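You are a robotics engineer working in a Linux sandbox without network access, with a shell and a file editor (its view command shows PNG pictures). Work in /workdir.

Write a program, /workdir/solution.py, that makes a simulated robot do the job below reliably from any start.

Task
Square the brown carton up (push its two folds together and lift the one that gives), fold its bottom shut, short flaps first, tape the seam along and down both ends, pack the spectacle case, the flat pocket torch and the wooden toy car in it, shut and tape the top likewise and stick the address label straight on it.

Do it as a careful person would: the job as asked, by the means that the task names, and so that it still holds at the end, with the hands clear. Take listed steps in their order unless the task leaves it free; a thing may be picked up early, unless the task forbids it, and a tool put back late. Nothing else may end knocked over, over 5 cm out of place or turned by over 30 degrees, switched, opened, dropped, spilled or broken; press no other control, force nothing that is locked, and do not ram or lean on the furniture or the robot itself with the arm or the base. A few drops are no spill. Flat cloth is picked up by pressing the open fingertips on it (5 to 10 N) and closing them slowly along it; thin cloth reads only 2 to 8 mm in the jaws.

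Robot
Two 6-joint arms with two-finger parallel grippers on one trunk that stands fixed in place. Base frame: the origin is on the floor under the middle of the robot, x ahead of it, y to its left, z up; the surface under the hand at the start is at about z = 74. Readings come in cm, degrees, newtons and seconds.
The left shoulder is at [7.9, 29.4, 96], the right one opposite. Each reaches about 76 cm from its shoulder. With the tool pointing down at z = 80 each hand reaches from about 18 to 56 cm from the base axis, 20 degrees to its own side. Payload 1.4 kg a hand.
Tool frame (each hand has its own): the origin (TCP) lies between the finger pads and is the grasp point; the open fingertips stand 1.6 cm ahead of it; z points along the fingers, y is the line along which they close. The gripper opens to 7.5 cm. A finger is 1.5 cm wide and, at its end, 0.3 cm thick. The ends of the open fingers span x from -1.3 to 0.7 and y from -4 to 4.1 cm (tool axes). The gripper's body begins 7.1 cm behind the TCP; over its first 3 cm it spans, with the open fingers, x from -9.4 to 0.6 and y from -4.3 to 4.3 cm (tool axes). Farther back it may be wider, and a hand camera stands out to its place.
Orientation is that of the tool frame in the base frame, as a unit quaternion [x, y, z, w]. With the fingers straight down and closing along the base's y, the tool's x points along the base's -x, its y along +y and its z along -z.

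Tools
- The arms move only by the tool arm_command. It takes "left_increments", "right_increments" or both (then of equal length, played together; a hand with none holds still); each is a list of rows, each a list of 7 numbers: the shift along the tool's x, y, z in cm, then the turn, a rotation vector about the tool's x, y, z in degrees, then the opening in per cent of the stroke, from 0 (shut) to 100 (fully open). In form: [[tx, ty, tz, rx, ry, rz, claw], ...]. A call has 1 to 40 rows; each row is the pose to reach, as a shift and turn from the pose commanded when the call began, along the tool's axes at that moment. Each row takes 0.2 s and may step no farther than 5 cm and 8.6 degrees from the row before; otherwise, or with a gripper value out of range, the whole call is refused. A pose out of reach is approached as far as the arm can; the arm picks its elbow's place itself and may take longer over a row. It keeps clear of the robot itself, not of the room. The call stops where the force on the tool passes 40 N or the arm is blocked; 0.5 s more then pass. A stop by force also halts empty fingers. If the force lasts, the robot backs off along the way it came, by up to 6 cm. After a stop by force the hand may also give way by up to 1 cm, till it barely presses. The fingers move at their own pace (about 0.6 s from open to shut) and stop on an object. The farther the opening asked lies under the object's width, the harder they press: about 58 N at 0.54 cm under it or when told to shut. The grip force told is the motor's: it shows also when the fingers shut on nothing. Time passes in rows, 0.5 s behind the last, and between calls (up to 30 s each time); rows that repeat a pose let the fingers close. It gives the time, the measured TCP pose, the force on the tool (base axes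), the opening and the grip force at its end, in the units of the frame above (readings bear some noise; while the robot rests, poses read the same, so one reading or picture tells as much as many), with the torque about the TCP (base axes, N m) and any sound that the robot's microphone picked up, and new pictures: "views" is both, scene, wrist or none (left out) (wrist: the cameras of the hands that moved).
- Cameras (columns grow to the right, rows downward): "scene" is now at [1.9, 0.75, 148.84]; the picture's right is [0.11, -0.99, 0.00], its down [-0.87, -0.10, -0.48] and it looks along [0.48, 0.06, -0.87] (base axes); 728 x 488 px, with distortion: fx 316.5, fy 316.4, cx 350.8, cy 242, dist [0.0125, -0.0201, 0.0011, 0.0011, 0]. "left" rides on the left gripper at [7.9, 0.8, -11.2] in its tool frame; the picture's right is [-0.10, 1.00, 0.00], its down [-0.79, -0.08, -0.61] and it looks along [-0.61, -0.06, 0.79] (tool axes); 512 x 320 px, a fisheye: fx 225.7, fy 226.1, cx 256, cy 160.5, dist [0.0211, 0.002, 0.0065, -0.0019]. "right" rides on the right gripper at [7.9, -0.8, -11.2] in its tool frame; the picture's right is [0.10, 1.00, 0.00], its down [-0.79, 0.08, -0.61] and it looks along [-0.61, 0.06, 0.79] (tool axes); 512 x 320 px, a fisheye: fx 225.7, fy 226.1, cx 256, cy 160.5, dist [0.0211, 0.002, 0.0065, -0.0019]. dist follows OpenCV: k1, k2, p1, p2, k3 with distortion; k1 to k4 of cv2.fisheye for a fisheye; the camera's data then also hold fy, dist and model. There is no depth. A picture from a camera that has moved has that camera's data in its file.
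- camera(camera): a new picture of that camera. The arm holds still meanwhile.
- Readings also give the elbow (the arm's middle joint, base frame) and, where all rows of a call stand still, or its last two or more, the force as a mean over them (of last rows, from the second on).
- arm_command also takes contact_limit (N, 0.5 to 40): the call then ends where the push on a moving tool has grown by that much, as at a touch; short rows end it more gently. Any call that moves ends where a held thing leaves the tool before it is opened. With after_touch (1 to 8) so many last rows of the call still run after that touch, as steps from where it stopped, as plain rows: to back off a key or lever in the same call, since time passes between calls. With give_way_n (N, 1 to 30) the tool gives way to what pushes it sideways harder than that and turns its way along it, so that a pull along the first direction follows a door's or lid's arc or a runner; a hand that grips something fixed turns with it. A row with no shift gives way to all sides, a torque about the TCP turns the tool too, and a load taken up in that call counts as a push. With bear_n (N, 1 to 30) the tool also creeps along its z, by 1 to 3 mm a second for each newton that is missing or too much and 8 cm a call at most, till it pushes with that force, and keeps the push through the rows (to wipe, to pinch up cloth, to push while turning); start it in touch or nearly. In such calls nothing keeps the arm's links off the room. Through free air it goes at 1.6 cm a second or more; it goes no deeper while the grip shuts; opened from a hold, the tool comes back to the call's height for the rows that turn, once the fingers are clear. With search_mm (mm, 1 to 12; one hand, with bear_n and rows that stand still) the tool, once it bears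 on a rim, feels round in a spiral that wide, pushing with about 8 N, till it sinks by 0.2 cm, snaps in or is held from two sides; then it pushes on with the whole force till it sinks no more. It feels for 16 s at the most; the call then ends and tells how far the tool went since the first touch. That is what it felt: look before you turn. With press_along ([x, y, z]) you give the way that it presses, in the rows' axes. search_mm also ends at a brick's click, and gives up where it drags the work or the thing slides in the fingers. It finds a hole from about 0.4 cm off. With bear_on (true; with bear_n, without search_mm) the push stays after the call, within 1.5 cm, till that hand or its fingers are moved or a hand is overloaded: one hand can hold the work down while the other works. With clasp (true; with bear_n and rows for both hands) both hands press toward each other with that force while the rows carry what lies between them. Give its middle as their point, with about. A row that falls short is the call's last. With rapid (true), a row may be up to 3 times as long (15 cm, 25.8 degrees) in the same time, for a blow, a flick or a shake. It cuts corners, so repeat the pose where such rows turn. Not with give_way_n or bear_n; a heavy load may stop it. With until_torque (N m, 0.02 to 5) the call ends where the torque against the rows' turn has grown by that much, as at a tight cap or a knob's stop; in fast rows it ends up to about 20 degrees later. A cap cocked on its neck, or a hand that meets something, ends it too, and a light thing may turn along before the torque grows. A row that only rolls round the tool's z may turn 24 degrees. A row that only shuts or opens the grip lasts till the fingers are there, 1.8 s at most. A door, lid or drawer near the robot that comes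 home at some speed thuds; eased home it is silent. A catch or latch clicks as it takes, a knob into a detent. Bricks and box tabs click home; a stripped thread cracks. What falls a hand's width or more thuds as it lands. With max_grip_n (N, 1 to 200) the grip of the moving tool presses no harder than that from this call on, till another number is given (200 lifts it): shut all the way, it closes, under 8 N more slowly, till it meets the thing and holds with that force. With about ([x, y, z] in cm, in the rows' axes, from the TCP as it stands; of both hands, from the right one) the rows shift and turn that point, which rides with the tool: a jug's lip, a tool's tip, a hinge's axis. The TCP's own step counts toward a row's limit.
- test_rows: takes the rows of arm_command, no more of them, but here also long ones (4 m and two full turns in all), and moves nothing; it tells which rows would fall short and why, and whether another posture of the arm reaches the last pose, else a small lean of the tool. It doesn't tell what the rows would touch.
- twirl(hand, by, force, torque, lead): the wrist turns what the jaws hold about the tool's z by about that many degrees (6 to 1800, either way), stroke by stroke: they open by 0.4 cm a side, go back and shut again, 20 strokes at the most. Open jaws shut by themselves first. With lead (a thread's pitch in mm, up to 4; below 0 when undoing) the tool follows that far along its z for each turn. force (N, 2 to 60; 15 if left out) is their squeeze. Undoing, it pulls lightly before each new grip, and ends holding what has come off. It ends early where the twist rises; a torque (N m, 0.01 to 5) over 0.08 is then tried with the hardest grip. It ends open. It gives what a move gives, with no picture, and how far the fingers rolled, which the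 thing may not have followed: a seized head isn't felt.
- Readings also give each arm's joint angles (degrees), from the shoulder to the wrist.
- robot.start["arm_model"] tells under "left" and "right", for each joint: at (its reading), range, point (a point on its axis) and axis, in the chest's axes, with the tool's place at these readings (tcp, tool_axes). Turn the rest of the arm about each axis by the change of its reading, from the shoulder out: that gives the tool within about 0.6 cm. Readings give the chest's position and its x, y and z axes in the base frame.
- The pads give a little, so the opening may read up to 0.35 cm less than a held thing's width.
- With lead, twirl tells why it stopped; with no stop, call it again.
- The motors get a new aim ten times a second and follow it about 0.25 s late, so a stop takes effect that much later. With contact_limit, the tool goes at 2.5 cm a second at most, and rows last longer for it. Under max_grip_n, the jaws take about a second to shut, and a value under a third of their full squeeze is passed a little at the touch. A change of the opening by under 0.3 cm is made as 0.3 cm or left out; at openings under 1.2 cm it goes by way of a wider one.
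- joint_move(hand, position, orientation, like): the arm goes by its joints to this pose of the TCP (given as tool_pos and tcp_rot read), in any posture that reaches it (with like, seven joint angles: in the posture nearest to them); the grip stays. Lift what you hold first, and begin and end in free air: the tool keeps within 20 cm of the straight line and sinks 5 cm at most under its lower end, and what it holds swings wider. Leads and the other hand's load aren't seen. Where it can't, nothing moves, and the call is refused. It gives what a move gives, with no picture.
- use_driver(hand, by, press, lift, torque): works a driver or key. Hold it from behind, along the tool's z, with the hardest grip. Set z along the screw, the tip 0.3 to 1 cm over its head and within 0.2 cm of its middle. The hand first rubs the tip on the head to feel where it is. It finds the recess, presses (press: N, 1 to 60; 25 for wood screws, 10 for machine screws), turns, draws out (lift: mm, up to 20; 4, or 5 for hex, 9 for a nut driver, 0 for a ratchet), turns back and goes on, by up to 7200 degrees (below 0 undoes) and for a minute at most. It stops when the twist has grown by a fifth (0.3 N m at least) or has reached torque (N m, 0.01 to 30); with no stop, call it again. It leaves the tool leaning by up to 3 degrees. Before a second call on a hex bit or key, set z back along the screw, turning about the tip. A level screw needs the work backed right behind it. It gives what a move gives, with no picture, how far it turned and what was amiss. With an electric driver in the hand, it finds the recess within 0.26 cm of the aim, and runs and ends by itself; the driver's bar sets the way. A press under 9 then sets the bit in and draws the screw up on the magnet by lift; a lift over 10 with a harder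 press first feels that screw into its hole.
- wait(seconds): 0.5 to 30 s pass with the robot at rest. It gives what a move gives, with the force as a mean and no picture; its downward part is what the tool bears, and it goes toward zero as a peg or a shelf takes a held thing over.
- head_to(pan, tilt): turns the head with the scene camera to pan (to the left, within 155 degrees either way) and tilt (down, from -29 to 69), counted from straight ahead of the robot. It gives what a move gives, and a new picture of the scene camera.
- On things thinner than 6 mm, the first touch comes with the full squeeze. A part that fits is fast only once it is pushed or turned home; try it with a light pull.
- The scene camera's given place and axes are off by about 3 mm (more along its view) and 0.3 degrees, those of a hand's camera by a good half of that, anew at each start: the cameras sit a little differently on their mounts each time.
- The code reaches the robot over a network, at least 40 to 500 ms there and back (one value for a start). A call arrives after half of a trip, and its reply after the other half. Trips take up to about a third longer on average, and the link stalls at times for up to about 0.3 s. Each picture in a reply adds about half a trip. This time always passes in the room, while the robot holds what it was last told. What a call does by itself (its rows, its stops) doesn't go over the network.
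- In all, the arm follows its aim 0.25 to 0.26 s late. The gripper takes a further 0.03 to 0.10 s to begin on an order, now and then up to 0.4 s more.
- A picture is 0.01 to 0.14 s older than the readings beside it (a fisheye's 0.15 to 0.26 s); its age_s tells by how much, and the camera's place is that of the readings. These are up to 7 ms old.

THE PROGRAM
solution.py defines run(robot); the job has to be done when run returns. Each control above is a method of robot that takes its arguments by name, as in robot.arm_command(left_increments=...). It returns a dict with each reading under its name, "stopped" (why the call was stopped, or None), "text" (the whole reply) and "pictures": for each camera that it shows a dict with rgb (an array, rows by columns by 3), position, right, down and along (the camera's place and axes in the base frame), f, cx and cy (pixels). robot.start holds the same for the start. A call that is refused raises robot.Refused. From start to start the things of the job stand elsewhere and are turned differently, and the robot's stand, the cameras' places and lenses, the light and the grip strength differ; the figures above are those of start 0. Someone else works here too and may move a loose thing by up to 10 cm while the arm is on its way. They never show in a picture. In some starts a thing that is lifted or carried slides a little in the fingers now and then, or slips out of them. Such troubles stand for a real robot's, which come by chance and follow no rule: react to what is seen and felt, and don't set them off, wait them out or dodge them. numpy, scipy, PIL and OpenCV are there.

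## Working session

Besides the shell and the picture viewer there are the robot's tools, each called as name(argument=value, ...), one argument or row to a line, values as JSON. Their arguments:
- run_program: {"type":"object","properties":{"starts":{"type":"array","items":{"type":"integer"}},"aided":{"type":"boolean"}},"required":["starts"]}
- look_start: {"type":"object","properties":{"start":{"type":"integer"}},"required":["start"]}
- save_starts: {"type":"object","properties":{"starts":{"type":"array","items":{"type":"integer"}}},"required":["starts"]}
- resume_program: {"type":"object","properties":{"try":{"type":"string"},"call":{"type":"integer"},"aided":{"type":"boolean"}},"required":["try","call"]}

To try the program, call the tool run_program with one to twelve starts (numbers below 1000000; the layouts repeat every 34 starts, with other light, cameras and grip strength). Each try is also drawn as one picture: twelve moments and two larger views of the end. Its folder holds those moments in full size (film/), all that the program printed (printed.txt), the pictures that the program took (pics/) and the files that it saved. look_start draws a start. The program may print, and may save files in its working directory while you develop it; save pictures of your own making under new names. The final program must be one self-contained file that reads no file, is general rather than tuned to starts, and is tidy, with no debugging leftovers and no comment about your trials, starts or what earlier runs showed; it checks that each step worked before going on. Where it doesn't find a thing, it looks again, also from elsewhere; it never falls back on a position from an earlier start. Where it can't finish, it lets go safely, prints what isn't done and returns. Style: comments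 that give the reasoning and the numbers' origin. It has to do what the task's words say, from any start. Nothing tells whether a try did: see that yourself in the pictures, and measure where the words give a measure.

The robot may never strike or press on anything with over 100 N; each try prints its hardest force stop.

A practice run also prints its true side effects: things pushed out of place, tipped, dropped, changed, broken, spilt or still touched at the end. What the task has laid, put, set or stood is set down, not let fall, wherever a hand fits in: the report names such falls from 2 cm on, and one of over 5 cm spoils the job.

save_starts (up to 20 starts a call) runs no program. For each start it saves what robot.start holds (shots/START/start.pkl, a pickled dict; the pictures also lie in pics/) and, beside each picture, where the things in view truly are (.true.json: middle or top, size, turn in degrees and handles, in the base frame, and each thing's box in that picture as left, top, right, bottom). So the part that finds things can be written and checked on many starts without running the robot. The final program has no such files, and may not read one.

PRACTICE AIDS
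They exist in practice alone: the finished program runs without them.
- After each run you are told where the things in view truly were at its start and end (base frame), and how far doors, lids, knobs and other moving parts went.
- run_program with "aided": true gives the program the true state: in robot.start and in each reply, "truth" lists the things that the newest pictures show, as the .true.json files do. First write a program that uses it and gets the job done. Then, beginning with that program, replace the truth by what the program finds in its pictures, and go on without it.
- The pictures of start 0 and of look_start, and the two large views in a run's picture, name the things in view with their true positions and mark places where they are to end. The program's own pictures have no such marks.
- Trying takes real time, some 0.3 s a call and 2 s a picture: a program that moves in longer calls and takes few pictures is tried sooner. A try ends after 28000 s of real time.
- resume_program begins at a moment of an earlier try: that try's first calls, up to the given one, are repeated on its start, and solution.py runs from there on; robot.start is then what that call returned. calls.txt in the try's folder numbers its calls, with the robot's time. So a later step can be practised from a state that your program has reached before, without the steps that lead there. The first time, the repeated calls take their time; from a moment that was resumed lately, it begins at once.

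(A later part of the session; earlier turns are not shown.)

```bash
cd /workdir; cat src/geo.py src/model.py
```

```text
import itertools
import math
from collections import namedtuple
from functools import partial

import numpy as np
import cv2
from scipy.optimize import minimize
from scipy.spatial.transform import Rotation as Rot

X, Y, Z = np.eye(3)
HANDS = ("left", "right")


def vec(*v):
    return np.array(v, float)


def cos(deg):
    return math.cos(math.radians(deg))


def sin(deg):
    return math.sin(math.radians(deg))


def acos(c):
    return math.degrees(math.acos(max(-1.0, min(1.0, c))))


def unit(v):
    v = np.asarray(v, float)
    return v / math.sqrt(v @ v)


def cross(a, b):
    return vec(a[1] * b[2] - a[2] * b[1], a[2] * b[0] - a[0] * b[2], a[0] * b[1] - a[1] * b[0])


def rot(axis, deg):
    """Rotation matrix about an axis."""
    (x, y, z), c, s = unit(axis).tolist(), cos(deg), sin(deg)
    t = 1 - c
    return np.array([[c + x * x * t, x * y * t - z * s, x * z * t + y * s],
                     [x * y * t + z * s, c + y * y * t, y * z * t - x * s],
                     [x * z * t - y * s, y * z * t + x * s, c + z * z * t]])


def rotvec(R):
    return Rot.from_matrix(R).as_rotvec(degrees=True)


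def from_rotvec(v):
    return Rot.from_rotvec(np.array(v, float), degrees=True).as_matrix()


def frame(z, y=None, x=None):
    """Axes (as columns) from the z axis and a hint for y or x."""
    z = unit(z)
    if y is not None:
        y = unit(y - z * np.dot(y, z))
        return np.column_stack([cross(y, z), y, z])
    x = unit(x - z * np.dot(x, z))
    return np.column_stack([x, cross(z, x), z])


def heading(deg):
    return vec(cos(deg), sin(deg), 0)


def bearing(v):
    return math.degrees(math.atan2(v[1], v[0]))


def wrap(deg, period=360):
    return (deg + period / 2) % period - period / 2


def pose(p, R=np.eye(3)):
    T = np.eye(4)
    T[:3, :3], T[:3, 3] = R, p
    return T


def inv(T):
    return pose(-T[:3, :3].T @ T[:3, 3], T[:3, :3].T)


def apply(T, pts):
    return np.asarray(pts, float) @ T[:3, :3].T + T[:3, 3]


def shifted(T, d):
    return pose(T[:3, 3] + d, T[:3, :3])


def turned(T, axis, deg, about):
    """The pose T after a turn about an axis through a point."""
    R = rot(axis, deg)
    return pose(about + R @ (T[:3, 3] - about), R @ T[:3, :3])


def gap(A, B):
    """Distance (cm) and angle (degrees) between two poses."""
    return np.linalg.norm(A[:3, 3] - B[:3, 3]), acos((np.sum(A[:3, :3] * B[:3, :3]) - 1) / 2)


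def blend(A, B, t):
    turn = from_rotvec(rotvec(A[:3, :3].T @ B[:3, :3]) * t)
    return pose(A[:3, 3] * (1 - t) + B[:3, 3] * t, A[:3, :3] @ turn)


DOWN = frame(-Z, y=Y)

# ---------------------------------------------------------------- kinematics
# Link lengths from arm_model. The angles here are the same for both arms: yaw, shoulder,
# elbow, wrist pitch, wrist yaw, roll; all zero is upper arm upright and tool straight ahead.
BASE = {"left": vec(6, 30, 96), "right": vec(6, -30, 96)}
UPPER, FORE, WRIST, TOOL = vec(0, 0, 26.4), vec(24.5, 0, 6), vec(7.4, 0, 0), vec(16.63, 0, -4.4)
TOOL_AXES = frame(X, y=Y)
Q_LO, Q_HI = vec(-148, -88, -88, -88, -88, -118), vec(148, 118, 85, 88, 88, 118)


def angles_of(hand, reading):
    a, side = reading, (1 if hand == "right" else -1)
    return vec(side * a[0], a[1], a[3] - 90, a[4], -side * (a[5] - 90), side * a[6])


def chain(hand, q):
    """Tool pose and the places of shoulder, elbow, wrist pitch and wrist yaw joints."""
    R = rot(Z, q[0])
    pts = [BASE[hand] + R @ vec(2, 0, 0)]
    for a, link in zip(q[1:4], (UPPER, FORE, WRIST)):
        R = R @ rot(Y, a)
        pts.append(pts[-1] + R @ link)
    R = R @ rot(Z, q[4]) @ rot(X, q[5])
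    return pose(pts[-1] + R @ TOOL, R @ TOOL_AXES), np.array(pts)


def solve(hand, T):
    """Joint angles (elbow up) for a tool pose, and the room in degrees to the nearest limit."""
    R = T[:3, :3] @ TOOL_AXES.T
    w = T[:3, 3] - R @ TOOL - BASE[hand]
    yaw = bearing(w)
    M = rot(Z, -yaw) @ R
    pitch, swing, roll = bearing((M[0, 0], -M[2, 0])), 90 - acos(M[1, 0]), bearing((M[1, 1], -M[1, 2]))
    r = math.hypot(w[0], w[1]) - 2 - WRIST[0] * cos(pitch)
    h = w[2] + WRIST[0] * sin(pitch)
    a, b, d = UPPER[2], math.hypot(*FORE), math.hypot(r, h)
    shoulder = bearing((h, r)) - acos((d * d + a * a - b * b) / (2 * a * d))
    elbow = acos((d * d - a * a - b * b) / (2 * a * b)) - bearing((FORE[2], FORE[0]))
    q = vec(yaw, shoulder, elbow, wrap(pitch - shoulder - elbow), swing, roll)
    # A nearly straight elbow counts as a limit too: 1 cm of reach is worth 5 degrees.
    return q, min((q - Q_LO).min(), (Q_HI - q).min(), 5 * (a + b - 0.3 - d))


# ---------------------------------------------------------------- cameras
class View:
    """One picture with its camera model."""

    def __init__(self, pic):
        self.rgb = np.ascontiguousarray(pic["rgb"])
        self.T = pose(pic["position"], np.column_stack([pic["right"], pic["down"], pic["along"]]))
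        u, _, vt = np.linalg.svd(self.T[:3, :3])
        self.T[:3, :3] = u @ vt
        self.K = np.array([[pic["f"], 0, pic["cx"]], [0, pic.get("fy", pic["f"]), pic["cy"]], [0, 0, 1.0]])
        self.dist = np.array(pic.get("dist", np.zeros(5)), float)
        self.fisheye = pic.get("model") == "fisheye"

    def project(self, pts):
        c = apply(inv(self.T), pts)
        x, y, z = c[..., 0], c[..., 1], c[..., 2]
        k = self.dist
        if self.fisheye:
            r = np.hypot(x, y) + 1e-9
            t = np.arctan2(r, z)
            s = t * (1 + k[0] * t**2 + k[1] * t**4 + k[2] * t**6 + k[3] * t**8) / r
            u, v = x * s, y * s
        else:
            z = np.maximum(z, 1e-3)
            x, y = np.clip(x / z, -1.6, 1.6), np.clip(y / z, -1.6, 1.6)
            r2 = x * x + y * y
            s = 1 + k[0] * r2 + k[1] * r2**2 + k[4] * r2**3
            u = x * s + 2 * k[2] * x * y + k[3] * (r2 + 2 * x * x)
            v = y * s + k[2] * (r2 + 2 * y * y) + 2 * k[3] * x * y
        return np.stack([u * self.K[0, 0] + self.K[0, 2], v * self.K[1, 1] + self.K[1, 2]], -1)

    def rays(self, px):
        px = np.asarray(px, float).reshape(-1, 1, 2)
        if self.fisheye:
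            n = (px[:, 0] - self.K[:2, 2]) / np.diag(self.K)[:2]
            s = np.linalg.norm(n, axis=1) + 1e-9
            t, k = s.copy(), self.dist
            for _ in range(6):
                t = s / (1 + k[0] * t**2 + k[1] * t**4 + k[2] * t**6 + k[3] * t**8)
            d = np.column_stack([n * (np.sin(t) / s)[:, None], np.cos(t)])
        else:
            n = cv2.undistortPoints(px, self.K, self.dist)[:, 0]
            d = np.column_stack([n, np.ones(len(n))])
            d /= np.linalg.norm(d, axis=1)[:, None]
        return d @ self.T[:3, :3].T

    def on_plane(self, px, point, normal=Z):
        d, o = self.rays(px), self.T[:3, 3]
        return o + d * (np.dot(point - o, normal) / (d @ normal))[:, None]

    def warp(self, origin, du, dv, size, image=None):
        """Square-on picture of a plane: pixel (i, j) shows origin + i * du + j * dv."""
        i, j = np.meshgrid(np.arange(size[0]), np.arange(size[1]))
        px = self.project(origin + i[..., None] * du + j[..., None] * dv).astype(np.float32)
        return cv2.remap(self.rgb if image is None else image, px[..., 0], px[..., 1], cv2.INTER_LINEAR)


def jacobian(hand, q):
    """Rows: TCP shift (cm) and turn (rad) for a radian of each joint."""
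    T, pts = chain(hand, q)
    R = rot(Z, q[0])
    side = R @ Y
    axes = [Z, side, side, side, R @ rot(Y, q[1] + q[2] + q[3]) @ Z, T[:3, 2]]
    points = [BASE[hand], *pts, pts[3]]
    return np.array([[*cross(a, T[:3, 3] - p), *a] for a, p in zip(axes, points)]).T


# Stiffness of the joints (N m / rad), fitted to the lag and the force read while pressing.
STIFFNESS = vec(300, 280, 200, 15, 14, 10.3)


def loaded(hand, T, *pushes):
    """The command under which the soft arm stands at T while it exerts each (force, point)."""
    q = solve(hand, T)[0]
    J = jacobian(hand, q)
    torque = sum(J[:3].T @ force + J[3:].T @ cross(at - T[:3, 3], force) for force, at in pushes) / 100
    return chain(hand, q + np.degrees(torque / STIFFNESS))[0]


# ---------------------------------------------------------------- shapes
TABLE = 74.0
TIP = vec(-0.3, 0, 1.6)  # middle of the finger ends in the tool frame


class Block:
    """A box in the room: the pose of its middle and its half sizes."""

    def __init__(self, T, size):
        self.T, self.half = T, np.asarray(size, float) / 2

    def distance(self, pts):
        d = np.abs((pts - self.T[:3, 3]) @ self.T[:3, :3]) - self.half
        return np.linalg.norm(np.maximum(d, 0), axis=-1) + np.minimum(d.max(-1), 0)

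    def balls(self, radius=1.5):
        """Balls that roughly fill the block."""
        radius = min(radius, *self.half)
        rows = [np.linspace(radius - h, h - radius, int(np.ceil(h / 2))) if h > 2 else [0] for h in self.half]
        middles = apply(self.T, list(itertools.product(*rows)))
        return np.column_stack([middles, np.full(len(middles), radius)])


def filled(blocks):
    return np.vstack([block.balls() for block in blocks])


# The plate that carries the arms and the mast of the head, measured in the scene picture.
TRUNK = [Block(pose([3.5, 0, 87]), (22, 86, 5)), Block(pose([-3, 0, 120]), (8, 8, 62))]

# Balls (x, y, z, radius) that cover a finger, with y counted from its pad, and the rest of a hand.
FINGER = np.array([[0.3, 0.15, 1.35, 0.25], [-1, 0.15, 1.35, 0.25], [0.1, 0.5, -1.5, 0.5], [-3.1, 0.5, -1.5, 0.5],
                   [-0.3, 1.0, -4.8, 1.0], [-4.4, 1.0, -4.8, 1.0], [-8.4, 1.0, -5.2, 1.0]])
FINGER_ENDS = [0, 1, 2, 7, 8, 9]
PALM = np.array([[x, y, -8.3, 1.4] for x in (-0.6, -4.4, -8.2) for y in (-3.1, 0, 3.1)]
                + [[-4.4, 0, -12.5, 3.6], [-4.4, 0, -16.6, 4.0], [3, 0, -11.8, 1.0], [8.2, 0, -11.8, 2.4]])


def balls(hand, q, opening=0.0):
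    """Balls that cover the hand and the arm, in the base frame."""
    T, joints = chain(hand, q)
    finger = FINGER + vec(0, opening / 2, 0, 0)
    local = np.vstack([finger, finger * vec(1, -1, 1, 1), PALM])
    shoulder, elbow, wrist = joints[:3]
    motor = joints[3] + 7 * rot(Z, q[0]) @ rot(Y, sum(q[1:4])) @ Z
    arm = [[*motor, 3.3], [*wrist, 4.5], [*elbow, 5.5]] + [[*(elbow + (wrist - elbow) * t), 4.5] for t in (0.25, 0.5, 0.75)]
    arm += [[*(shoulder + (elbow - shoulder) * t), 4.0] for t in (0.5, 0.75)]
    return np.vstack([np.column_stack([apply(T, local[:, :3]), local[:, 3]]), arm])


def room(b, blocks):
    """Least distance between balls and blocks."""
    return min([(k.distance(b[:, :3]) - b[:, 3]).min() for k in blocks], default=99.0)


def apart(a, b):
    """Least distance between two sets of balls."""
    return (np.linalg.norm(a[:, None, :3] - b[None, :, :3], axis=-1) - a[:, None, 3] - b[None, :, 3]).min()


def own_room(hand, b):
    """Distance of the hand and wrist from the trunk and from the arm's own shoulder and upper arm."""
    own = np.vstack([b[-2:], [[*BASE[hand], 6.0]]])
    return min(room(b[:-6], TRUNK), apart(b[:-6], own))


# The carton's inner sizes, the length of its flaps and the card's thickness. The creases of the
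# short flaps lie one card lower than those of the long ones, which are to lie on top.
LENGTH, WIDTH, HEIGHT, FLAP, CARD = 22.0, 16.0, 10.1, 8.0, 0.35


class Carton:
    """The carton: x runs along the seam and z toward the end that is worked on.

    Its sides are counted round z from +x on, so that 0 and 2 are the short ones. The flaps' angles
    are 0 when open and 90 when shut; None stands for an end that is taped or of no interest.
    """

    def __init__(self, T, shear=90, upper=(0, 0, 0, 0), lower=(0, 0, 0, 0)):
        self.T, self.shear, self.upper, self.lower = T, shear, upper, lower
        self.middle, self.seam, self.axis = T[:3, 3], T[:3, 0], T[:3, 2]
        self.across = rot(self.axis, shear) @ self.seam

    def but(self, **changes):
        return Carton(**{**dict(T=self.T, shear=self.shear, upper=self.upper, lower=self.lower), **changes})

    def side(self, k):
        """Middle of a wall's inner face, the way along it, the way out of it, and its length."""
        sign = 1 if k < 2 else -1
        if k % 2:
            p, along, length = self.across * WIDTH / 2, -self.seam, LENGTH
        else:
            p, along, length = self.seam * LENGTH / 2, self.across, WIDTH
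        return self.middle + sign * p, sign * along, sign * cross(along, self.axis), length

    def flap(self, k, angle, end=1):
        """Middle of a flap's crease, the way from there to its edge, and the way out of its outer face."""
        p, _, out, _ = self.side(k)
        up = end * self.axis
        crease = p + up * (HEIGHT / 2 - (0 if k % 2 else 0.4))
        return crease, up * cos(angle) - out * sin(angle), out * cos(angle) + up * sin(angle)

    def hinge(self, k, angle=None):
        """The frame of an upper flap: x runs along its crease, z from there toward its edge."""
        crease, edge, face = self.flap(k, self.upper[k] if angle is None else angle)
        return pose(crease + CARD / 2 * face, frame(edge, x=self.side(k)[1]))

    def folded(self, k, angle):
        return self.but(upper=(*self.upper[:k], angle, *self.upper[k + 1:]))

    def on_flap(self, k, angle, reach, along=0.0, above=0.0):
        """A point on or above the outer face of an upper flap."""
        crease, edge, face = self.flap(k, angle)
        return crease + reach * edge + along * self.side(k)[1] + (CARD + above) * face

    def blocks(self):
        found = []
        for k in range(4):
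            p, along, out, length = self.side(k)
            found.append(Block(pose(p + out * CARD / 2, frame(out, x=along)), (length, HEIGHT, CARD)))
            for end, angles in ((1, self.upper), (-1, self.lower)):
                if angles is not None:
                    crease, edge, face = self.flap(k, angles[k], end)
                    middle = crease + edge * FLAP / 2 + face * CARD / 2
                    found.append(Block(pose(middle, frame(face, x=along)), (length, FLAP, CARD)))
        return found

    def panels(self):
        """The corners of each wall, open flap and shut end."""
        found = []
        for k in range(4):
            p, along, out, length = self.side(k)
            ends = np.outer((-1, 1), along * length / 2)
            found.append(np.vstack([p + out * CARD + ends + e * self.axis * HEIGHT / 2 for e in (1, -1)]))
            for end, angles in ((1, self.upper), (-1, self.lower)):
                if angles is not None:
                    crease, edge, face = self.flap(k, angles[k], end)
                    found.append(np.vstack([crease + face * CARD + ends * 0.97 + r * edge for r in (0, FLAP)]))
        walls = np.vstack(found[::len(found) // 4])
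        for end, angles in ((1, self.upper), (-1, self.lower)):
            if angles is None:
                found.append(walls[end * (walls - self.middle) @ self.axis > 0] + end * CARD * self.axis)
        return found

    def moved(self, shift=0 * Z, yaw=0.0):
        return self.but(T=shifted(turned(self.T, Z, yaw, self.middle), shift))

    def resting(self, above=0.0):
        """The same carton with its lowest point on the table, or so far above it."""
        return self.moved((TABLE + above - np.vstack(self.panels())[:, 2].min()) * Z)

    def hull(self):
        """Solid blocks round the body and round the flaps of each end, for moves through free air."""
        found = [Block(self.T, (LENGTH + 2 * CARD + WIDTH * abs(cos(self.shear)), WIDTH + 2 * CARD, HEIGHT))]
        for end, angles in ((1, self.upper), (-1, self.lower)):
            if angles is not None:
                height = FLAP * max(0.05, max(cos(a) for a in angles))
                wider = 2 * FLAP * max(0, sin(-min(angles)))
                size = (2 * found[0].half[0] + wider, 2 * found[0].half[1] + wider, height)
                found.append(Block(self.T @ pose([0, 0, end * (HEIGHT + height) / 2]), size))
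        return found
```

```bash
cd /workdir; cat src/arms.py
```

```text
# ---------------------------------------------------------------- moving
class Failed(Exception):
    """A step did not work and the job cannot go on."""


class Stopped(Failed):
    """A move ended early: the hand met something, or lost what it held."""


def other(hand):
    return HANDS[hand == "left"]


def tip_at(p, R):
    """The tool pose that has the finger ends at p."""
    return pose(p - R @ TIP, R)


def pointing(p, pitch, azimuth, roll=0):
    """Finger ends at p, pointing down by pitch. With no roll the jaws are level and the camera is below."""
    z = heading(azimuth) * cos(pitch) - Z * sin(pitch)
    return tip_at(p, frame(z, y=heading(azimuth + 90)) @ rot(Z, roll))


def drawn_back(T, by):
    return T @ pose([0, 0, -by])


def steps(A, B, step, turn):
    d, a = gap(A, B)
    return max(1, int(np.ceil(max(d / step, a / turn) - 1e-6)))


ARMS_APART = 1.5  # the robot itself refuses to bring its arms closer than about this
Plan = namedtuple("Plan", "score choice way")


def feasible(plan, what, least=-1.0):
    """The balls round the hand are generous, so a plan may cut into them a little."""
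    if plan.score < least:
        raise Failed("found no way to " + what)
    return plan


class Arms:
    """Turns poses in the base frame into rows, and keeps track of what was commanded."""

    def __init__(self, robot):
        self.robot = robot
        self.note(robot.start)
        self.aim = {h: self.at(h) for h in HANDS}
        self.opening = {h: self.width(h) for h in HANDS}
        self.load = {h: np.zeros((0, 4)) for h in HANDS}  # balls round a held thing, in the tool frame
        self.blocks = {}
        self.random = np.random.default_rng(0)

    def note(self, reply):
        if "left_tool_pos" in reply:
            self.now = reply
        return reply

    def call(self, name, **args):
        return self.note(getattr(self.robot, name)(**args))

    def at(self, hand):
        return pose(self.now[hand + "_tool_pos"], Rot.from_quat(self.now[hand + "_tcp_rot"]).as_matrix())

    def tip(self, hand):
        return apply(self.at(hand), TIP)

    def width(self, hand):
        return self.now[hand + "_grip_width"]

    def force(self, hand):
        return vec(*self.now[hand + "_ft_force"])

    def play(self, paths, **options):
        """One row for each pose."""
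        count = max(map(len, paths.values()))
        paths = {h: p + p[-1:] * (count - len(p)) for h, p in paths.items()}
        for i in range(0, count, 40):
            for h, path in paths.items():
                moves = [inv(self.aim[h]) @ T for T in path[i:i + 40]]
                claw = float(np.clip(self.opening[h] / 0.075, 0, 100))
                options[h + "_increments"] = [[*M[:3, 3].tolist(), *rotvec(M[:3, :3]).tolist(), claw] for M in moves]
            reply = self.call("arm_command", **options)
            for h, path in paths.items():
                short = reply["stopped"] or h + " hand out of reach" in reply["text"]
                self.aim[h] = self.at(h) if short else path[i:i + 40][-1]
            if reply["stopped"]:
                raise Stopped("a move was stopped: %s" % reply["stopped"])

    def glide(self, left=(), right=(), step=2.5, turn=7, hold=0, **options):
        """Straight moves through the given poses, both hands in step."""
        ways = {h: list(w) for h, w in zip(HANDS, (left, right)) if len(w)}
        paths, last = {h: [] for h in ways}, dict(self.aim)
        for i in range(max(map(len, ways.values()))):
            goals = {h: w[min(i, len(w) - 1)] for h, w in ways.items()}
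            n = max(steps(last[h], T, step, turn) for h, T in goals.items())
            for h, T in goals.items():
                paths[h] += [blend(last[h], T, (k + 1) / n) for k in range(n)]
            last = goals
        self.play({h: p + p[-1:] * hold for h, p in paths.items()}, **options)

    def move(self, hand, *way, **options):
        self.glide(**{hand: way}, **options)

    def jaws(self, hand, opening, **options):
        self.opening[hand] = opening
        self.play({hand: [self.aim[hand]] * 3}, **options)

    def ahead(self, hand, T):
        """The command that brings the hand to T if it lags as it does now."""
        return T @ inv(self.at(hand)) @ self.aim[hand]

    def settle(self, goals, within=0.25, axes=(1, 1, 1), turn=False):
        """Makes up for the soft joints' lag till the readings are at the goals. Gives the lag by hand."""
        if turn:
            self.glide(**{h: [self.ahead(h, T)] for h, T in goals.items()})
        for _ in range(2):
            errors = {h: (T[:3, 3] - self.at(h)[:3, 3]) * axes for h, T in goals.items()}
            if max(np.linalg.norm(e) for e in errors.values()) < within:
                break
            self.glide(**{h: [shifted(self.aim[h], np.clip(e, -1.5, 1.5))] for h, e in errors.items()})
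        return {h: self.aim[h][:3, 3] - T[:3, 3] for h, T in goals.items()}

    def feel(self, hands, way, force=5.0, step=0.3, farthest=3.0):
        """Edges the hands on till each meets something. Gives where their finger ends then read.

        The hands must have come that way already, so that the joints' friction is in the first reading. Steps are
        short since an upright hand is as stiff as 30 N a centimetre.
        """
        before = {h: self.force(h) @ way for h in hands}
        going = list(hands)
        for _ in range(int(farthest / step)):
            self.glide(**{h: [shifted(self.aim[h], step * way)] for h in going})
            going = [h for h in going if before[h] - self.force(h) @ way < force]
            if not going:
                break
        return {h: self.tip(h) for h in hands}

    def body(self, hand):
        """Balls round an arm where it is now."""
        return self.shape(hand, solve(hand, self.at(hand))[0])

    def shape(self, hand, q, opening=None):
        """Balls round an arm and what it holds."""
        b = balls(hand, q, self.opening[hand] if opening is None else opening)
        load = self.load[hand]
        if len(load):
            b = np.vstack([np.column_stack([apply(chain(hand, q)[0], load[:, :3]), load[:, 3]]), b])
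        return b

    def shapes(self, hand, way, opening=None):
        return [self.shape(hand, solve(hand, T)[0], w) for T, w in zip(way, np.broadcast_to(opening, len(way)))]

    def clearance(self, hand, q, mate=None, skip=()):
        b = self.shape(hand, q)
        blocks = [k for name, ks in self.blocks.items() if name not in skip for k in ks]
        free = min(room(b, blocks), (b[:, 2] - b[:, 3]).min() - TABLE, own_room(hand, b))
        return free if mate is None else min(free, apart(b, mate) - ARMS_APART)

    def route(self, hand, goal):
        """Joint angles along a free way to a pose: straight if possible, else by two random trees."""
        mate = self.body(other(hand))
        ends = [np.clip(solve(hand, T)[0], Q_LO + 0.5, Q_HI - 0.5) for T in (self.aim[hand], goal)]
        tight = [self.clearance(hand, q, mate) for q in ends]
        places = [chain(hand, q)[0][:3, 3] for q in ends]

        def free(q):
            # 3 cm of room are kept, less close to an end that has less itself.
            p = chain(hand, q)[0][:3, 3]
            need = min([3.0] + [c - 0.3 + 0.15 * np.linalg.norm(p - e) for c, e in zip(tight, places)])
            return self.clearance(hand, q, mate) > need

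        def joined(a, b):
            n = int(np.abs((b - a) * vec(1, 1, 0.8, 0.5, 0.5, 0.4)).max() / 2) + 1
            return all(free(a + (b - a) * k / n) for k in sorted(range(1, n + 1), key=lambda k: -(k & -k)))

        if joined(*ends):
            return ends
        trees = [[(q, None)] for q in ends]
        lo = np.maximum(np.minimum(*ends) - 50, vec(-100, -60, -70, -80, -75, -112))
        hi = np.minimum(np.maximum(*ends) + 50, vec(100, 80, 80, 84, 75, 112))
        for k in range(3000):
            mine, theirs = trees[k % 2], trees[1 - k % 2]
            target = self.random.uniform(lo, hi)
            near = min(mine, key=lambda node: np.linalg.norm(node[0] - target))
            q = near[0] + (target - near[0]) * min(1, 35 / np.linalg.norm(target - near[0]))
            if not joined(near[0], q):
                continue
            mine.append((q, near))
            meet = min(theirs, key=lambda node: np.linalg.norm(node[0] - q))
            if joined(q, meet[0]):
                halves = [[], []]
                for half, node in zip(halves, (mine[-1], meet) if k % 2 == 0 else (meet, mine[-1])):
                    while node:
                        half.append(node[0])
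                        node = node[1]
                way = halves[0][::-1] + halves[1]
                for _ in range(40):
                    i, j = sorted(self.random.choice(len(way) - 1, 2))
                    a, b = (way[n] + (way[n + 1] - way[n]) * self.random.uniform() for n in (i, j))
                    if i < j and joined(a, b):
                        way[i + 1:j + 1] = [a, b]
                return way
        raise Failed("found no free way for the %s arm" % hand)

    def travel(self, hand, goal, step=4.0, turn=8.0, **options):
        """A move through free air, round whatever is known to stand there."""
        way = self.route(hand, goal)
        fine = [chain(hand, a + (b - a) * t)[0] for a, b in zip(way, way[1:])
                for t in np.linspace(0, 1, int(np.abs(b - a).max() * 1.5) + 2)[1:]][:-1] + [goal]
        path, last = [], self.aim[hand]
        for T, after in zip(fine, fine[1:] + [None]):
            if after is None or steps(last, after, step, turn) > 1:
                n = steps(last, T, step, turn)
                path += [blend(last, T, (k + 1) / n) for k in range(n)]
                last = T
        self.play({hand: path}, **options)

    def rate(self, hand, way, opening=None, skip=(), work=None, mates=None, floor=-99.0):
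        """The least room along a way, in cm; 5 degrees to a joint's limit count as 1 cm.

        For each pose, opening may give the jaws' width, work the blocks that the finger ends work on,
        and mates the other arm's balls.
        """
        blocks = [k for name, ks in self.blocks.items() if name not in skip for k in ks]
        worst, solved, held = 99.0, [], len(self.load[hand])
        for T in way:
            q, margin = solve(hand, T)
            worst = min(worst, margin / 5)
            if worst <= floor:
                return worst
            solved.append(q)
        for i, (q, width) in enumerate(zip(solved, np.broadcast_to(opening, len(way)))):
            b = self.shape(hand, q, width)
            # The finger ends are meant to touch; what lies behind them may come close, if it must.
            rest = np.delete(b[held:], FINGER_ENDS, 0)
            near = min(room(rest, work[i] if work else ()), (rest[:, 2] - rest[:, 3]).min() - TABLE)
            worst = min(worst, room(b, blocks), own_room(hand, b), 2.5 * near)
            if mates:
                worst = min(worst, apart(b, mates[i]) - ARMS_APART)
            if worst <= floor:
                break
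        return worst

    def choose(self, hand, make, choices, cost=None, enough=3.0, **rating):
        """Of the ways that make() gives for the choices (if any), the one with the most room, less its cost."""
        best = Plan(-99.0, None, None)
        priced = [(cost(*choice) if cost else 0, choice) for choice in itertools.product(*choices)]
        for price, choice in sorted(priced, key=lambda entry: entry[0]):
            way = make(*choice) if enough - price > best.score else None
            if way:
                score = min(enough, self.rate(hand, way, floor=best.score + price, **rating)) - price
                if score > best.score:
                    best = Plan(score, choice, way)
        return best

    def choose_both(self, make, choices, **options):
        """Ways that the two hands can go at the same time; choices and ways are given by hand."""
        alone = {h: self.choose(h, partial(make, h), choices, **options) for h in HANDS}
        best = Plan(-99.0, None, None)
        if min(plan.score for plan in alone.values()) <= best.score:
            return best
        for first in HANDS:
            score, choice, way = alone[first]
            second = other(first)
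            mates = self.shapes(first, way, options.get("opening"))
            mate = self.choose(second, partial(make, second), choices, mates=mates, **options)
            if min(score, mate.score) > best.score:
                best = Plan(min(score, mate.score), {first: choice, second: mate.choice}, {first: way, second: mate.way})
            if best.score >= min(plan.score for plan in alone.values()):
                break
        return best
```

```bash
cd /workdir; cat src/steps1.py src/steps2.py
```

```text
# ---------------------------------------------------------------- keeping track
# Both arms turned out to the sides, and head poses (pan, tilt). From the first, the whole table shows.
PARKED = {hand: chain(hand, vec(yaw, -5, 5, 80, 0, 0))[0] for hand, yaw in zip(HANDS, (82, -82))}
HEAD_POSES = [(-12, 58), (20, 55), (-40, 55), (-12, 40)]
OPEN = 7.5


class Job(Arms):
    """The arms, and what is known about the things on the table."""

    def __init__(self, robot):
        super().__init__(robot)
        self.places, self.colours, self.head = {}, {}, None
        self.outline = self.carton = self.bench = self.gun_home = self.gun_spot = None
        self.reserved = np.zeros((0, 4))  # balls round what the coming moves will sweep over

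    def put(self, name, T):
        self.places[name], self.blocks[name] = T, KINDS[name].blocks(T)

    def remove(self, name):
        self.places.pop(name, None)
        self.blocks.pop(name, None)

    def put_carton(self, carton):
        self.remove("carton")
        self.carton, self.blocks["carton"] = carton, carton.hull()

    def others(self, *names):
        return [block for name, blocks in self.blocks.items() if name not in names for block in blocks]

    def inside_edge(self, points):
        """How far the points all are within the table's edge."""
        return min(cv2.pointPolygonTest(self.outline, (float(p[0]), float(p[1])), True) for p in points)

    def park(self, *hands):
        for hand in hands:
            if gap(self.aim[hand], PARKED[hand])[0] > 1:
                self.travel(hand, PARKED[hand])

    def look(self, camera="scene", head=HEAD_POSES[0]):
        if camera == "scene" and head != self.head:
            reply, self.head = self.call("head_to", pan=head[0], tilt=head[1]), head
        else:
            reply = self.call("camera", camera=camera)
        pic = reply["pictures"][camera]
        colour = table_colour(pic["rgb"])
        if colour is not None:
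            self.colours[camera] = colour
        if not self.colours:
            raise Failed("cannot see the table")
        return Sight(pic, self.colours.get(camera, next(iter(self.colours.values()))))

    def find(self, name, sight):
        """Looks for a thing where no other one is known to be. Tells whether it showed."""
        known = self.places.get(name)
        if sight.fisheye:
            allowed = sight.draw([prism(known, circle(0, 0, 32), 0, 0)]) > 0
        else:
            allowed = grown(sight.draw([prism(pose(TABLE * Z), self.outline[:, 0], 0, 0)]), 3)
        solids = [solid for n, T in self.places.items() if n != name for solid in KINDS[n].solids(T)]
        if solids:
            allowed &= ~grown(sight.draw(solids), 3)
        T = KINDS[name].find(sight, allowed)
        if T is not None:
            # The goods are the same from either end: keep the end that was meant.
            turn = 180 if name in GOODS and known is not None and T[:3, 0] @ known[:3, 0] < 0 else 0
            self.put(name, T @ pose(0 * Z, rot(Z, turn)))
        return T is not None

    def search(self, *names):
        """Looks for things with the head, from pose to pose and with the free arms out of the way."""
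        self.park(*[hand for hand in HANDS if not len(self.load[hand])])
        for head in HEAD_POSES:
            sight = self.look(head=head)
            if self.outline is None:
                self.outline = sight.table()
            names = [name for name in names if not self.find(name, sight)]
            if not names:
                return
        raise Failed("cannot find the " + ", ".join(names))

    def see_carton(self, guess, shear=0, around=1.5):
        """Fits the carton's place on the table, and its shear within so many degrees. None if it doesn't fit."""
        def model(x, y, yaw, more=0):
            return guess.but(shear=guess.shear + more).moved(vec(x, y, 0), yaw).resting()

        for head in HEAD_POSES[:3]:
            sight = self.look(head=head)
            hidden = sight.behind(np.vstack([self.body(hand) for hand in HANDS]), 0.7) & ~sight.mask("table")
            score = np.where(sight.mask("card", "tape"), 1.0, np.where(hidden, 0.0, -1.0))
            shifts = np.linspace(-around, around, 2 * int(around / 2.5) + 1)
            shears = [(more,) for more in np.linspace(-shear, shear, 5)] if shear else [()]
            starts = [(x, y, 0, *more) for x in shifts for y in shifts for more in shears]
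            found, share, against = sight.fit(score, lambda *p: model(*p).panels(), starts, (2, 2, 8, 10)[:len(starts[0])])
            if share > 0.4 and against < 0.08:
                self.put_carton(model(*found))
                return self.carton
        return self.see_carton(guess, shear, 10) if around < 10 else None


def choose_bench(job):
    """Where the carton is to stand for folding and taping.

    By the arms' reach, the right hand can draw the tape gun along a seam that heads about -55 degrees
    through (46, -20) while the left one holds the flaps. It gives way to the table's edge, the feeder and the leaflet.
    """
    def worth(x, y, yaw):
        body = Block(lying(x, y, yaw) @ pose(10 * Z), (LENGTH + 0.7, WIDTH + 0.7, 20))
        free = room(body.balls(), job.blocks["label"] + job.blocks["leaflet"])
        edge = job.inside_edge(corners(body))
        return min(free, 6) + 2 * min(edge, 1) - 0.25 * abs(x - 46) - 0.15 * abs(y + 20) - 0.2 * abs(yaw + 55)

    return lying(*max(itertools.product(range(38, 51), range(-28, -11, 2), (-50, -55, -60, -65)), key=lambda p: worth(*p)))


def bench_room(job):
    """The part of the table that the carton takes up at the bench, with room for shearing it and for the tape gun."""
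    return Block(job.bench @ pose(-1.5 * X), (41, 23, 40))


# ---------------------------------------------------------------- loose things
HOVER = 4.5  # the finger ends then pass 2 cm over the tallest of the goods


def good_grip(end, lean, along=0.0, side=0.0):
    """The hand across a thing's width, leaning toward one end, with the finger ends 1.1 cm over the table."""
    R = rot(X, side) @ frame(vec(end * sin(lean), 0, -cos(lean)), x=-end * X)
    return pose([-end * along, 0, 1.1 + 1.6 * cos(lean) + 0.6 * sin(abs(lean)) + 3.5 * sin(abs(side))], R)


def gun_grip(lean, along, flip):
    """The hand on the gun's handle, leaning toward the roller. With flip -1 the camera is on the roller's side."""
    return pose([along, HANDLE_Y, -0.3], frame(vec(sin(lean), 0, -cos(lean)), y=flip * Y))


# Only with this grip, near the roll and with the camera forward, does the wrist reach all along the seam.
TAPING_GRIP = gun_grip(20, -19.5, -1)


def come_down(T):
    return [shifted(T, HOVER * Z), T]


def take(job, name, plan, widths, force):
    """Picks a thing up and gives the hand and its grip, which plan(place) chooses.

    The hand's own camera has the last word, as the thing may have been moved and the hand is not quite where it reads.
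    """
    for _ in range(6):
        place = job.places[name]
        hand, grip = plan(place)
        job.opening[hand] = OPEN
        job.travel(hand, come_down(place @ grip)[0])
        if not job.find(name, job.look(hand)):
            job.search(name)
            continue
        moved, twist = gap(job.places[name] @ grip, place @ grip)
        if moved > 2.5 or twist > 15:
            continue
        over, goal = come_down(job.places[name] @ grip)
        job.settle({hand: over}, turn=True)
        job.move(hand, job.ahead(hand, goal), step=1.2)
        job.settle({hand: goal}, 0.4)
        job.jaws(hand, 0, max_grip_n=force)
        if widths[0] < job.width(hand) < widths[1]:
            job.remove(name)
            job.load[hand] = filled(KINDS[name].blocks(inv(grip) @ pose(0 * Z)))
            return hand, grip
        let_go(job, hand)
    raise Failed("cannot get hold of the " + name)


def let_go(job, hand, opening=OPEN, rise=HOVER + 1):
    job.jaws(hand, opening, max_grip_n=200)
    job.load[hand] = job.load[hand][:0]
    job.move(hand, shifted(job.aim[hand], rise * Z))


def set_down(job, name, hand, grip, place):
    over, goal = come_down(place @ grip)
    job.travel(hand, over, step=3, turn=6)
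    job.move(hand, shifted(goal, 1.2 * Z), step=1.5)
    job.move(hand, shifted(job.ahead(hand, goal), -0.1 * Z), step=0.6, hold=1)
    let_go(job, hand)
    job.put(name, place)


def again_if_lost(step):
    """Repeats a step with a loose thing if that slipped out of the fingers, once it is found again."""
    def repeated(job, name, *args):
        for left in range(3, -1, -1):
            try:
                return step(job, name, *args)
            except Stopped:
                holding = [hand for hand in HANDS if len(job.load[hand])]
                if not left or any(job.width(hand) > 1 for hand in holding):
                    raise
                for hand in holding:
                    let_go(job, hand, rise=2)
                job.search(name)
    return repeated


def take_good(job, name, hands=HANDS, leans=(0, 15, 30, 45, 55)):
    length, width, _ = GOODS[name][1]

    def plan(place):
        plans = {hand: good_plan(job, name, place, hand, leans) for hand in hands}
        hand = max(plans, key=lambda h: plans[h].score)
        return hand, good_grip(*feasible(plans[hand], "reach the " + name, -4).choice)

    # The car's body is 1.7 cm narrower than its wheels.
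    hand, grip = take(job, name, plan, (width - 2.3, width + 0.7), 35)
    job.move(hand, shifted(job.aim[hand], HOVER * Z), step=1.5)
    return hand, grip


def good_plan(job, name, place, hand, leans):
    far = len(leans) > 2
    return job.choose(hand, lambda *c: come_down(place @ good_grip(*c)),
                      [(1, -1), leans, (0, 1.5, 3) if far else (0,), (0, -12, 12) if far else (0,)],
                      cost=lambda end, lean, along, side: 0.015 * lean + 0.3 * along + 0.08 * abs(side),
                      enough=2.0, opening=OPEN, skip=[name])


def out_of_the_way(job, name, place):
    """How far a thing at this place is from the room that the work needs."""
    spheres = filled(KINDS[name].blocks(place))
    free = room(spheres, [bench_room(job)])
    return min(free, apart(spheres, job.reserved) - 1) if len(job.reserved) and free > -9 else free


def lies_clear(job, name, place):
    spheres = filled(KINDS[name].blocks(place))
    return room(spheres, job.others(name)) > 2 and job.inside_edge(spheres) > 3 and out_of_the_way(job, name, place) > 1.5


@again_if_lost
def move_good(job, name, wanted):
    """Lays one of the goods outside the work room, on the nearest spot that is wanted(place)."""
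    start = job.places[name]
    hand, grip = take_good(job, name)

    def way(x, y, yaw):
        place = lying(x, y, yaw)
        good = solve(hand, place @ grip)[1] > 3 and lies_clear(job, name, place) and wanted(place)
        return good and come_down(place @ grip)

    plan = job.choose(hand, way, [range(22, 62, 3), range(-9, 46, 3), range(0, 360, 30)], enough=2.0, opening=OPEN,
                      cost=lambda x, y, yaw: 0.02 * math.dist((x, y), start[:2, 3]))
    set_down(job, name, hand, grip, lying(*plan.choice) if plan.score > -1.5 else start)
    feasible(plan, "put the %s aside" % name, -1.5)


def gun_at(x, y, yaw):
    """The lying gun whose handle is gripped at (x, y)."""
    return lying(x, y, yaw) @ pose([19.5, -HANDLE_Y, GUN_HALF])


def take_gun(job, plan):
    def noted(place):
        job.gun_spot = place
        return "right", plan(place)

    grip = take(job, "tape gun", noted, (1.6, 3.0), 200)[1]
    if job.gun_home is None:
        job.gun_home = job.gun_spot
    job.move("right", shifted(job.aim["right"], (HOVER + 1) * Z), step=1.5)
    return grip


@again_if_lost
def move_gun(job, name, goal):
    """Lays the gun at goal(), with a grip that the wrist can keep at both places."""
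    def plan(place):
        there = goal()
        found = job.choose("right", lambda *c: come_down(place @ gun_grip(*c)) + come_down(there @ gun_grip(*c)),
                           [(20, 30, 40, 50), (-21, -24), (1, -1)], enough=2.0, opening=OPEN, skip=[name],
                           cost=lambda lean, along, flip: 0.01 * lean - 0.2 * (along + 21))
        return gun_grip(*feasible(found, "move the tape gun", -2).choice)

    grip = take_gun(job, plan)
    set_down(job, name, "right", grip, goal())


def gun_ready(job):
    """The spot nearest to the gun, out of the way, where it can be taken with the taping grip."""
    start = (job.places["tape gun"] @ TAPING_GRIP)[:2, 3]

    def way(*place):
        gun = gun_at(*place)
        good = solve("right", gun @ TAPING_GRIP)[1] > 4 and lies_clear(job, "tape gun", gun)
        return good and come_down(gun @ TAPING_GRIP) + come_down(gun @ gun_grip(30, -21, 1))

    return job.choose("right", way, [range(24, 50, 2), range(-74, -44, 2), range(0, 91, 10)], enough=2.0, opening=OPEN,
                      cost=lambda x, y, yaw: 0.02 * math.dist((x, y), start) + 0.005 * yaw, skip=["tape gun"])


def ready_gun(job):
    """Moves the gun out of the way and within reach of the taping grip, unless it lies so."""
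    gun = job.places["tape gun"]
    if out_of_the_way(job, "tape gun", gun) < 0 or job.rate("right", come_down(gun @ TAPING_GRIP), OPEN, ["tape gun"]) < 0.6:
        spot = gun_at(*feasible(gun_ready(job), "lay the tape gun ready").choice)
        move_gun(job, "tape gun", lambda: spot)


def make_room(job):
    """Moves aside the loose things that are in the way. Tells whether there were any."""
    names = [name for name in [*GOODS, "tape gun"] if name in job.places and out_of_the_way(job, name, job.places[name]) < 0]
    for name in sorted(names, key=lambda n: -job.places[n][1, 3]):
        if name in GOODS:
            move_good(job, name, lambda place: True)
        else:
            ready_gun(job)
    return bool(names)
```

```bash
cd /workdir; cat src/steps3.py
```

```text
# ---------------------------------------------------------------- forming the carton
# Angle of the short walls and the squeeze (N) at it. From flat, the squeeze has to be high for the finger's
# friction to lift the fold; it falls as the walls get a lever. Past 100 degrees a wall would meet the left hand.
SQUEEZE = [(2, 24), (4, 24), (7, 20), (12, 14), (20, 10), (35, 7), (50, 5), (70, 4), (90, 4), (102, 4)]
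SPRUNG = 38  # about where the walls spring back to
OUTWARD = {"left": -1, "right": 1}


def on_its_side(flat, shear):
    """The flat carton with its short walls raised, on the long wall that was under."""
    right = flat[:3, 0]
    T = pose(flat[:3, 3] + (cos(shear) - 1) * WIDTH / 2 * right, frame(cross(right, Z), x=right))
    return Carton(T, shear).resting()


def at_fold(hand, flat, slope, angle=2, force=0.0, outside=0.0, height=0.7):
    """The closed finger ends against a fold, pressing toward the other one. The right fold rises with the angle.

    The hand's slope is its tilt away from the carton, its lean toward the robot and its roll.
    """
    tilt, lean, roll = slope
    out = OUTWARD[hand] * flat[:3, 0]
    p = flat[:3, 3] + ((LENGTH + WIDTH) / 2 + outside) * out + height * Z
    push = -force * cos(angle / 2) * out
    if hand == "right":
        p = p + WIDTH * (out * (cos(angle) - cos(2)) + Z * (sin(angle) - sin(2)))
        push = force * unit(flat[:3, 3] - (LENGTH + WIDTH) / 2 * out + height * Z - p)
    else:
        tilt += 0.25 * max(0, angle - 70)
    R = rot(flat[:3, 0], lean) @ frame(-Z * cos(tilt) - out * sin(tilt), x=-flat[:3, 1]) @ rot(Z, roll)
    return loaded(hand, tip_at(p, R), (push, p))


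def folds_plan(job, flats, stages, skip=()):
    """Slopes with which both hands can follow the flat carton through these places and then these stages."""
    def way(hand, *slope):
        if all(solve(hand, at_fold(hand, flat, slope, *stage))[1] > 2 for flat in flats for stage in stages):
            return (come_down(at_fold(hand, flats[0], slope, outside=2.8))
                    + [at_fold(hand, flat, slope) for flat in flats]
                    + [at_fold(hand, flats[-1], slope, angle) for angle, _ in stages])

    return job.choose_both(way, [(30, 20, 40), range(0, 51, 10), (0, -30, 30, 180, 150, -150)], opening=0, enough=2.0,
                           cost=lambda tilt, lean, roll: 0.05 * abs(tilt - 30) + 0.015 * lean + 0.02 * abs(wrap(roll, 180)),
                           skip=["carton", *skip])


def feel_table(job, plan):
    """Brings the finger ends down beside the folds and gives the height that they read on the table.

    Gives None instead if the carton turns out to have been moved.
    """
    flat = job.places["carton"]
    for hand in HANDS:
        job.opening[hand] = 0
        job.travel(hand, shifted(plan.way[hand][0], Z))
    if not job.find("carton", job.look()) or max(np.divide(gap(job.places["carton"], flat), (1.2, 4))) > 1:
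        return None
    job.glide(**{h: [job.ahead(h, shifted(plan.way[h][1], 0.9 * Z))] for h in HANDS}, step=1)
    return {h: tip[2] - TABLE for h, tip in job.feel(HANDS, -Z).items()}


def leave_folds(job, flat):
    job.glide(**{h: [shifted(job.aim[h], d * OUTWARD[h] * flat[:3, 0] + up * Z) for d, up in ((3, 1), (4, 8))] for h in HANDS})


def slide_way(flat, goal):
    return [blend(flat, goal, t) for t in np.linspace(0, 1, 5)]


def slide_carton(job, goal):
    """Slides the flat carton along the table between the finger ends."""
    flats = slide_way(job.places["carton"], goal)
    plan = feasible(folds_plan(job, flats, [(2, 6)]), "slide the carton", -2.5)
    height = feel_table(job, plan)
    if height:
        job.glide(**{h: [at_fold(h, flat, plan.choice[h], 2, force, height=height[h] + 0.1)
                         for flat, force in zip(flats[:1] + flats + flats[-1:], [0] + [6] * len(flats) + [0])]
                     for h in HANDS}, step=1)
        leave_folds(job, goal)


def open_carton(job, more):
    """Squeezes the two folds together and lifts the right one on its arc. Gives the carton as it is then seen."""
    flat = job.places["carton"]
    plan = feasible(folds_plan(job, [flat], SQUEEZE[::3]), "reach the carton's folds", -2.5)
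    height = feel_table(job, plan)
    if not height:
        return None
    # The finger ends have to meet the folds within a millimetre or two: the left one low, the right one at the
    # fold that stands a little off the table.
    height = {"left": height["left"] + 0.25, "right": height["right"] + 0.9}
    goals = {h: at_fold(h, flat, plan.choice[h], outside=1.8, height=height[h]) for h in HANDS}
    job.glide(**{h: [T] for h, T in goals.items()}, step=1)
    lag, outside = job.settle(goals, 0.06, axes=Z), dict.fromkeys(HANDS, 0)

    def follow(stages, **options):
        job.glide(**{h: [at_fold(h, flat, plan.choice[h], *stage, outside[h], height[h] + lag[h][2]) for stage in stages]
                     for h in HANDS}, **options)

    follow([(2, 0), (2, 8)], step=0.6, hold=1)
    outside.update({h: OUTWARD[h] * apply(inv(flat), job.tip(h))[0] - (LENGTH + WIDTH) / 2 for h in HANDS})
    follow([(angle, force + more * (force > 15)) for angle, force in SQUEEZE], step=1, hold=10)
    follow([(90, 3), (70, 2), (50, 1), (SPRUNG, 0)], step=1.5)
    leave_folds(job, flat)
    return job.see_carton(on_its_side(flat @ pose((outside["right"] - outside["left"]) / 2 * X), SPRUNG), shear=36)


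def choose_opening_place(job):
    """The nearest place for the flat carton from which it can be opened and stood up, were the loose things away.

    Reserves the room that all this takes.
    """
    flat, loose, best = job.places["carton"], ["tape gun", *GOODS], (-99, None, None)
    places = [lying(*p) for p in itertools.product(range(38, 53, 3), range(-30, -13, 4), (-90, -80, -70))]
    places.sort(key=lambda T: gap(T, lying(47, -20, -80)) @ vec(1, 0.2) + 0.3 * gap(T, flat)[0])
    for place in [flat] + places:
        flats = slide_way(flat, place)
        spheres = np.vstack([filled(KINDS["carton"].blocks(T)) for T in flats])
        if place is not flat and room(spheres[-len(spheres) // 5:], job.others("carton", *loose)) < 2:
            continue
        cartons = carton_way(job, on_its_side(place, SPRUNG), loose)
        plans = [Plan(0, None, {"left": []})._replace(score=stand_plan(job, cartons, loose).score)]
        for args in [([place], SQUEEZE[::3])] + [(flats, [(2, 6)])] * (place is not flat):
            if min(plan.score for plan in plans) > best[0]:
                plans.append(folds_plan(job, *args, loose))
        score = min(plan.score for plan in plans)
        if score > best[0]:
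            hands = [b for plan in plans for hand, way in plan.way.items() for b in job.shapes(hand, way, 0)]
            best = (score, place, np.vstack([spheres, *hands, *[filled(c.blocks()) for c in cartons]]))
        if score > 0.3:
            break
    if best[1] is None:
        raise Failed("found no place to open the carton")
    job.reserved = best[2][best[2][:, 2] - best[2][:, 3] < TABLE + 8]
    return best[1]


def square_up(job):
    tries = 0
    for _ in range(9):
        place = choose_opening_place(job)
        if not make_room(job):
            if gap(place, job.places["carton"])[0] > 0.01:
                slide_carton(job, place)
            else:
                carton = open_carton(job, 3 * tries)
                if carton and carton.shear > 18:
                    job.reserved = job.reserved[:0]
                    return
                tries += 1
            job.remove("carton")
            job.search("carton")
    raise Failed("the carton did not open")


def pinch(along, slant, flip, reach=5.8):
    """The hand on a flap, in the flap's frame. With a slant of 90 it comes along the crease."""
    return pose([along, 0, reach], frame(vec(sin(slant), 0, -cos(slant)), y=flip * Y))


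def at_bench(job, carton, shear):
    """The carton on the bench. However it is sheared, its far wall is in the same place."""
    carton = carton.but(T=job.bench, shear=shear)
    return carton.moved((job.bench[:3, 1] - carton.across) * WIDTH / 2).resting()


def carton_way(job, start, skip=()):
    """Poses of the carton from lying to standing on the bench, on the way that keeps farthest from other things."""
    goal = at_bench(job, start, start.shear)
    yaw = wrap(bearing(goal.seam) - bearing(start.seam))
    upright = pose(start.middle, goal.moved(yaw=-yaw).T[:3, :3])

    def way(lift, late_shift, late_turn):
        found = []
        for t in np.linspace(0, 1, 9):
            carton = start.but(T=blend(start.T, upright, min(1, 1.15 * t)))
            carton = carton.moved((goal.middle - start.middle) * t ** late_shift, yaw * t ** late_turn)
            found.append(carton.resting(lift * min(1, 8 * t, 8 * (1 - t))))
        return found

    best = (-99, None)
    for choice in itertools.product((1.5, 5), (0.6, 1, 2), (0.6, 1, 2)):
        cartons = way(*choice)
        free = room(np.vstack([filled(c.blocks()) for c in cartons[1:-1]]), job.others("carton", *skip) + TRUNK)
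        best = max(best, (free, cartons), key=lambda entry: entry[0])
        if free > 1.5:
            break
    return best[1]


def stand_plan(job, cartons, skip=()):
    """The flap bends outward as far as the hand must point down to take it, and keeps a third of that bend."""
    start = cartons[0]

    def way(bend, *choice):
        held = [c.hinge(1, -bend * max(0.35, 1 - i / 3)) @ pinch(*choice) for i, c in enumerate(cartons)]
        level = pose((start.hinge(1, 0) @ pinch(*choice))[:3, 3], held[0][:3, :3])
        return [shifted(level, 6 * start.axis), level] + held

    work = [start.blocks()] * 2 + [c.blocks()[:4] + c.blocks()[5:] for c in cartons]
    return job.choose("left", way, [range(5, 46, 10), (0, 3, 6), range(-60, 16, 15), (1, -1)], work=work,
                      opening=[OPEN] * 2 + [2] * len(cartons), skip=["carton", *skip], enough=2.0,
                      cost=lambda bend, along, slant, flip: 0.02 * bend + 0.03 * along)


def stand_up(job):
    """Takes the lying carton by its upper long flap and stands it on the bench. The left hand keeps hold."""
    for _ in range(4):
        start = job.carton
        cartons = carton_way(job, start)
        plan = feasible(stand_plan(job, cartons), "stand the carton up", -2)
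        job.opening["left"] = OPEN
        job.travel("left", plan.way[0])
        if not job.see_carton(start, shear=6):
            raise Failed("lost sight of the carton")
        if gap(job.carton.T, start.T)[0] > 1.5:
            continue
        job.move("left", *plan.way[1:3], step=1.5)
        job.jaws("left", 0)
        if job.width("left") > 0.12:
            job.move("left", *plan.way[3:], step=1.5, turn=4, hold=1)
            job.put_carton(cartons[-1].folded(1, -0.35 * plan.choice[0]))
            return
        job.jaws("left", OPEN)
        job.move("left", *plan.way[1::-1])
    raise Failed("cannot get hold of the carton's flap")


def off_flap(job, hand, k):
    """Opens a pinch and leaves over the flap's edge."""
    job.jaws(hand, 3.5)
    job.move(hand, shifted(job.aim[hand], 5.5 * job.carton.hinge(k)[:3, 2]))


SPREAD = -38  # a long flap that is bent out so far springs back to about -17 degrees


def take_near_flap(job, cartons=(), mates=None):
    """The right hand takes the near long flap from above, with a grip that it can keep through these poses of the
    carton. It keeps to the right half, since the left hand will work at the other end."""
    cartons = [job.carton] * 2 + [job.carton.folded(3, SPREAD), *cartons]

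    def way(*choice):
        held = [c.hinge(3) @ pinch(*choice) for c in cartons]
        return [shifted(held[0], 5 * Z)] + held[1:]

    plan = feasible(job.choose("right", way, [(4, 6, 8), range(-45, 46, 15), (1, -1)], skip=["carton"], enough=2.0,
                               opening=[OPEN] * 2 + [2] * (len(cartons) - 2), work=[c.blocks() for c in cartons],
                               mates=mates and mates[:1] * 3 + mates,
                               cost=lambda along, slant, flip: 0.1 * (8 - along) + 0.01 * abs(slant + 15)), "take the near flap")
    job.opening["right"] = OPEN
    job.travel("right", plan.way[0])
    job.move("right", plan.way[1], step=1.5)
    job.jaws("right", 0)
    if job.width("right") < 0.12:
        raise Failed("missed the near long flap")
    return pinch(*plan.choice)


def see_again(job, shear=0):
    if not job.see_carton(job.carton, shear):
        raise Failed("lost sight of the carton")
    return job.carton


def steer(job, hand):
    """Slides the held carton back to the bench: each pinch turns it by the few degrees that the hand is off."""
    seen = see_again(job)
    goal = at_bench(job, seen, seen.shear)
    job.move(hand, goal.T @ inv(seen.T) @ job.aim[hand], step=1, turn=3)
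    job.put_carton(goal)


def set_square(job):
    """Shears the tube to square by its two long flaps: as far past it as it goes first, since the creases keep only two
    thirds of a bend."""
    job.carton = job.carton.but(shear=job.carton.shear + 10)
    carton, flaps = see_again(job, 20), {"left": 1, "right": 3}

    def stages(*shears):
        return [at_bench(job, carton, shear).moved(0.6 * Z - 5 * max(0, -cos(shear)) * job.bench[:3, 0]) for shear in shears]

    def follow(cartons, **options):
        job.glide(**{h: [c.hinge(k) @ grips[h] for c in cartons] for h, k in flaps.items()}, step=1, **options)

    grips, check = {"left": inv(carton.hinge(1)) @ job.aim["left"]}, [carton] + stages(carton.shear, 90, 133)
    grips["right"] = take_near_flap(job, check, job.shapes("left", [c.hinge(1) @ grips["left"] for c in check]))
    follow(stages(*np.linspace(carton.shear, 133, 9)))
    job.call("wait", seconds=10)
    square = at_bench(job, carton, 90).folded(1, 0)
    follow(stages(*range(120, 89, -10)) + [square], hold=2)
    job.put_carton(square)
    for hand, k in flaps.items():
        off_flap(job, hand, k)
    job.park("left")
    see_again(job, 10)
```

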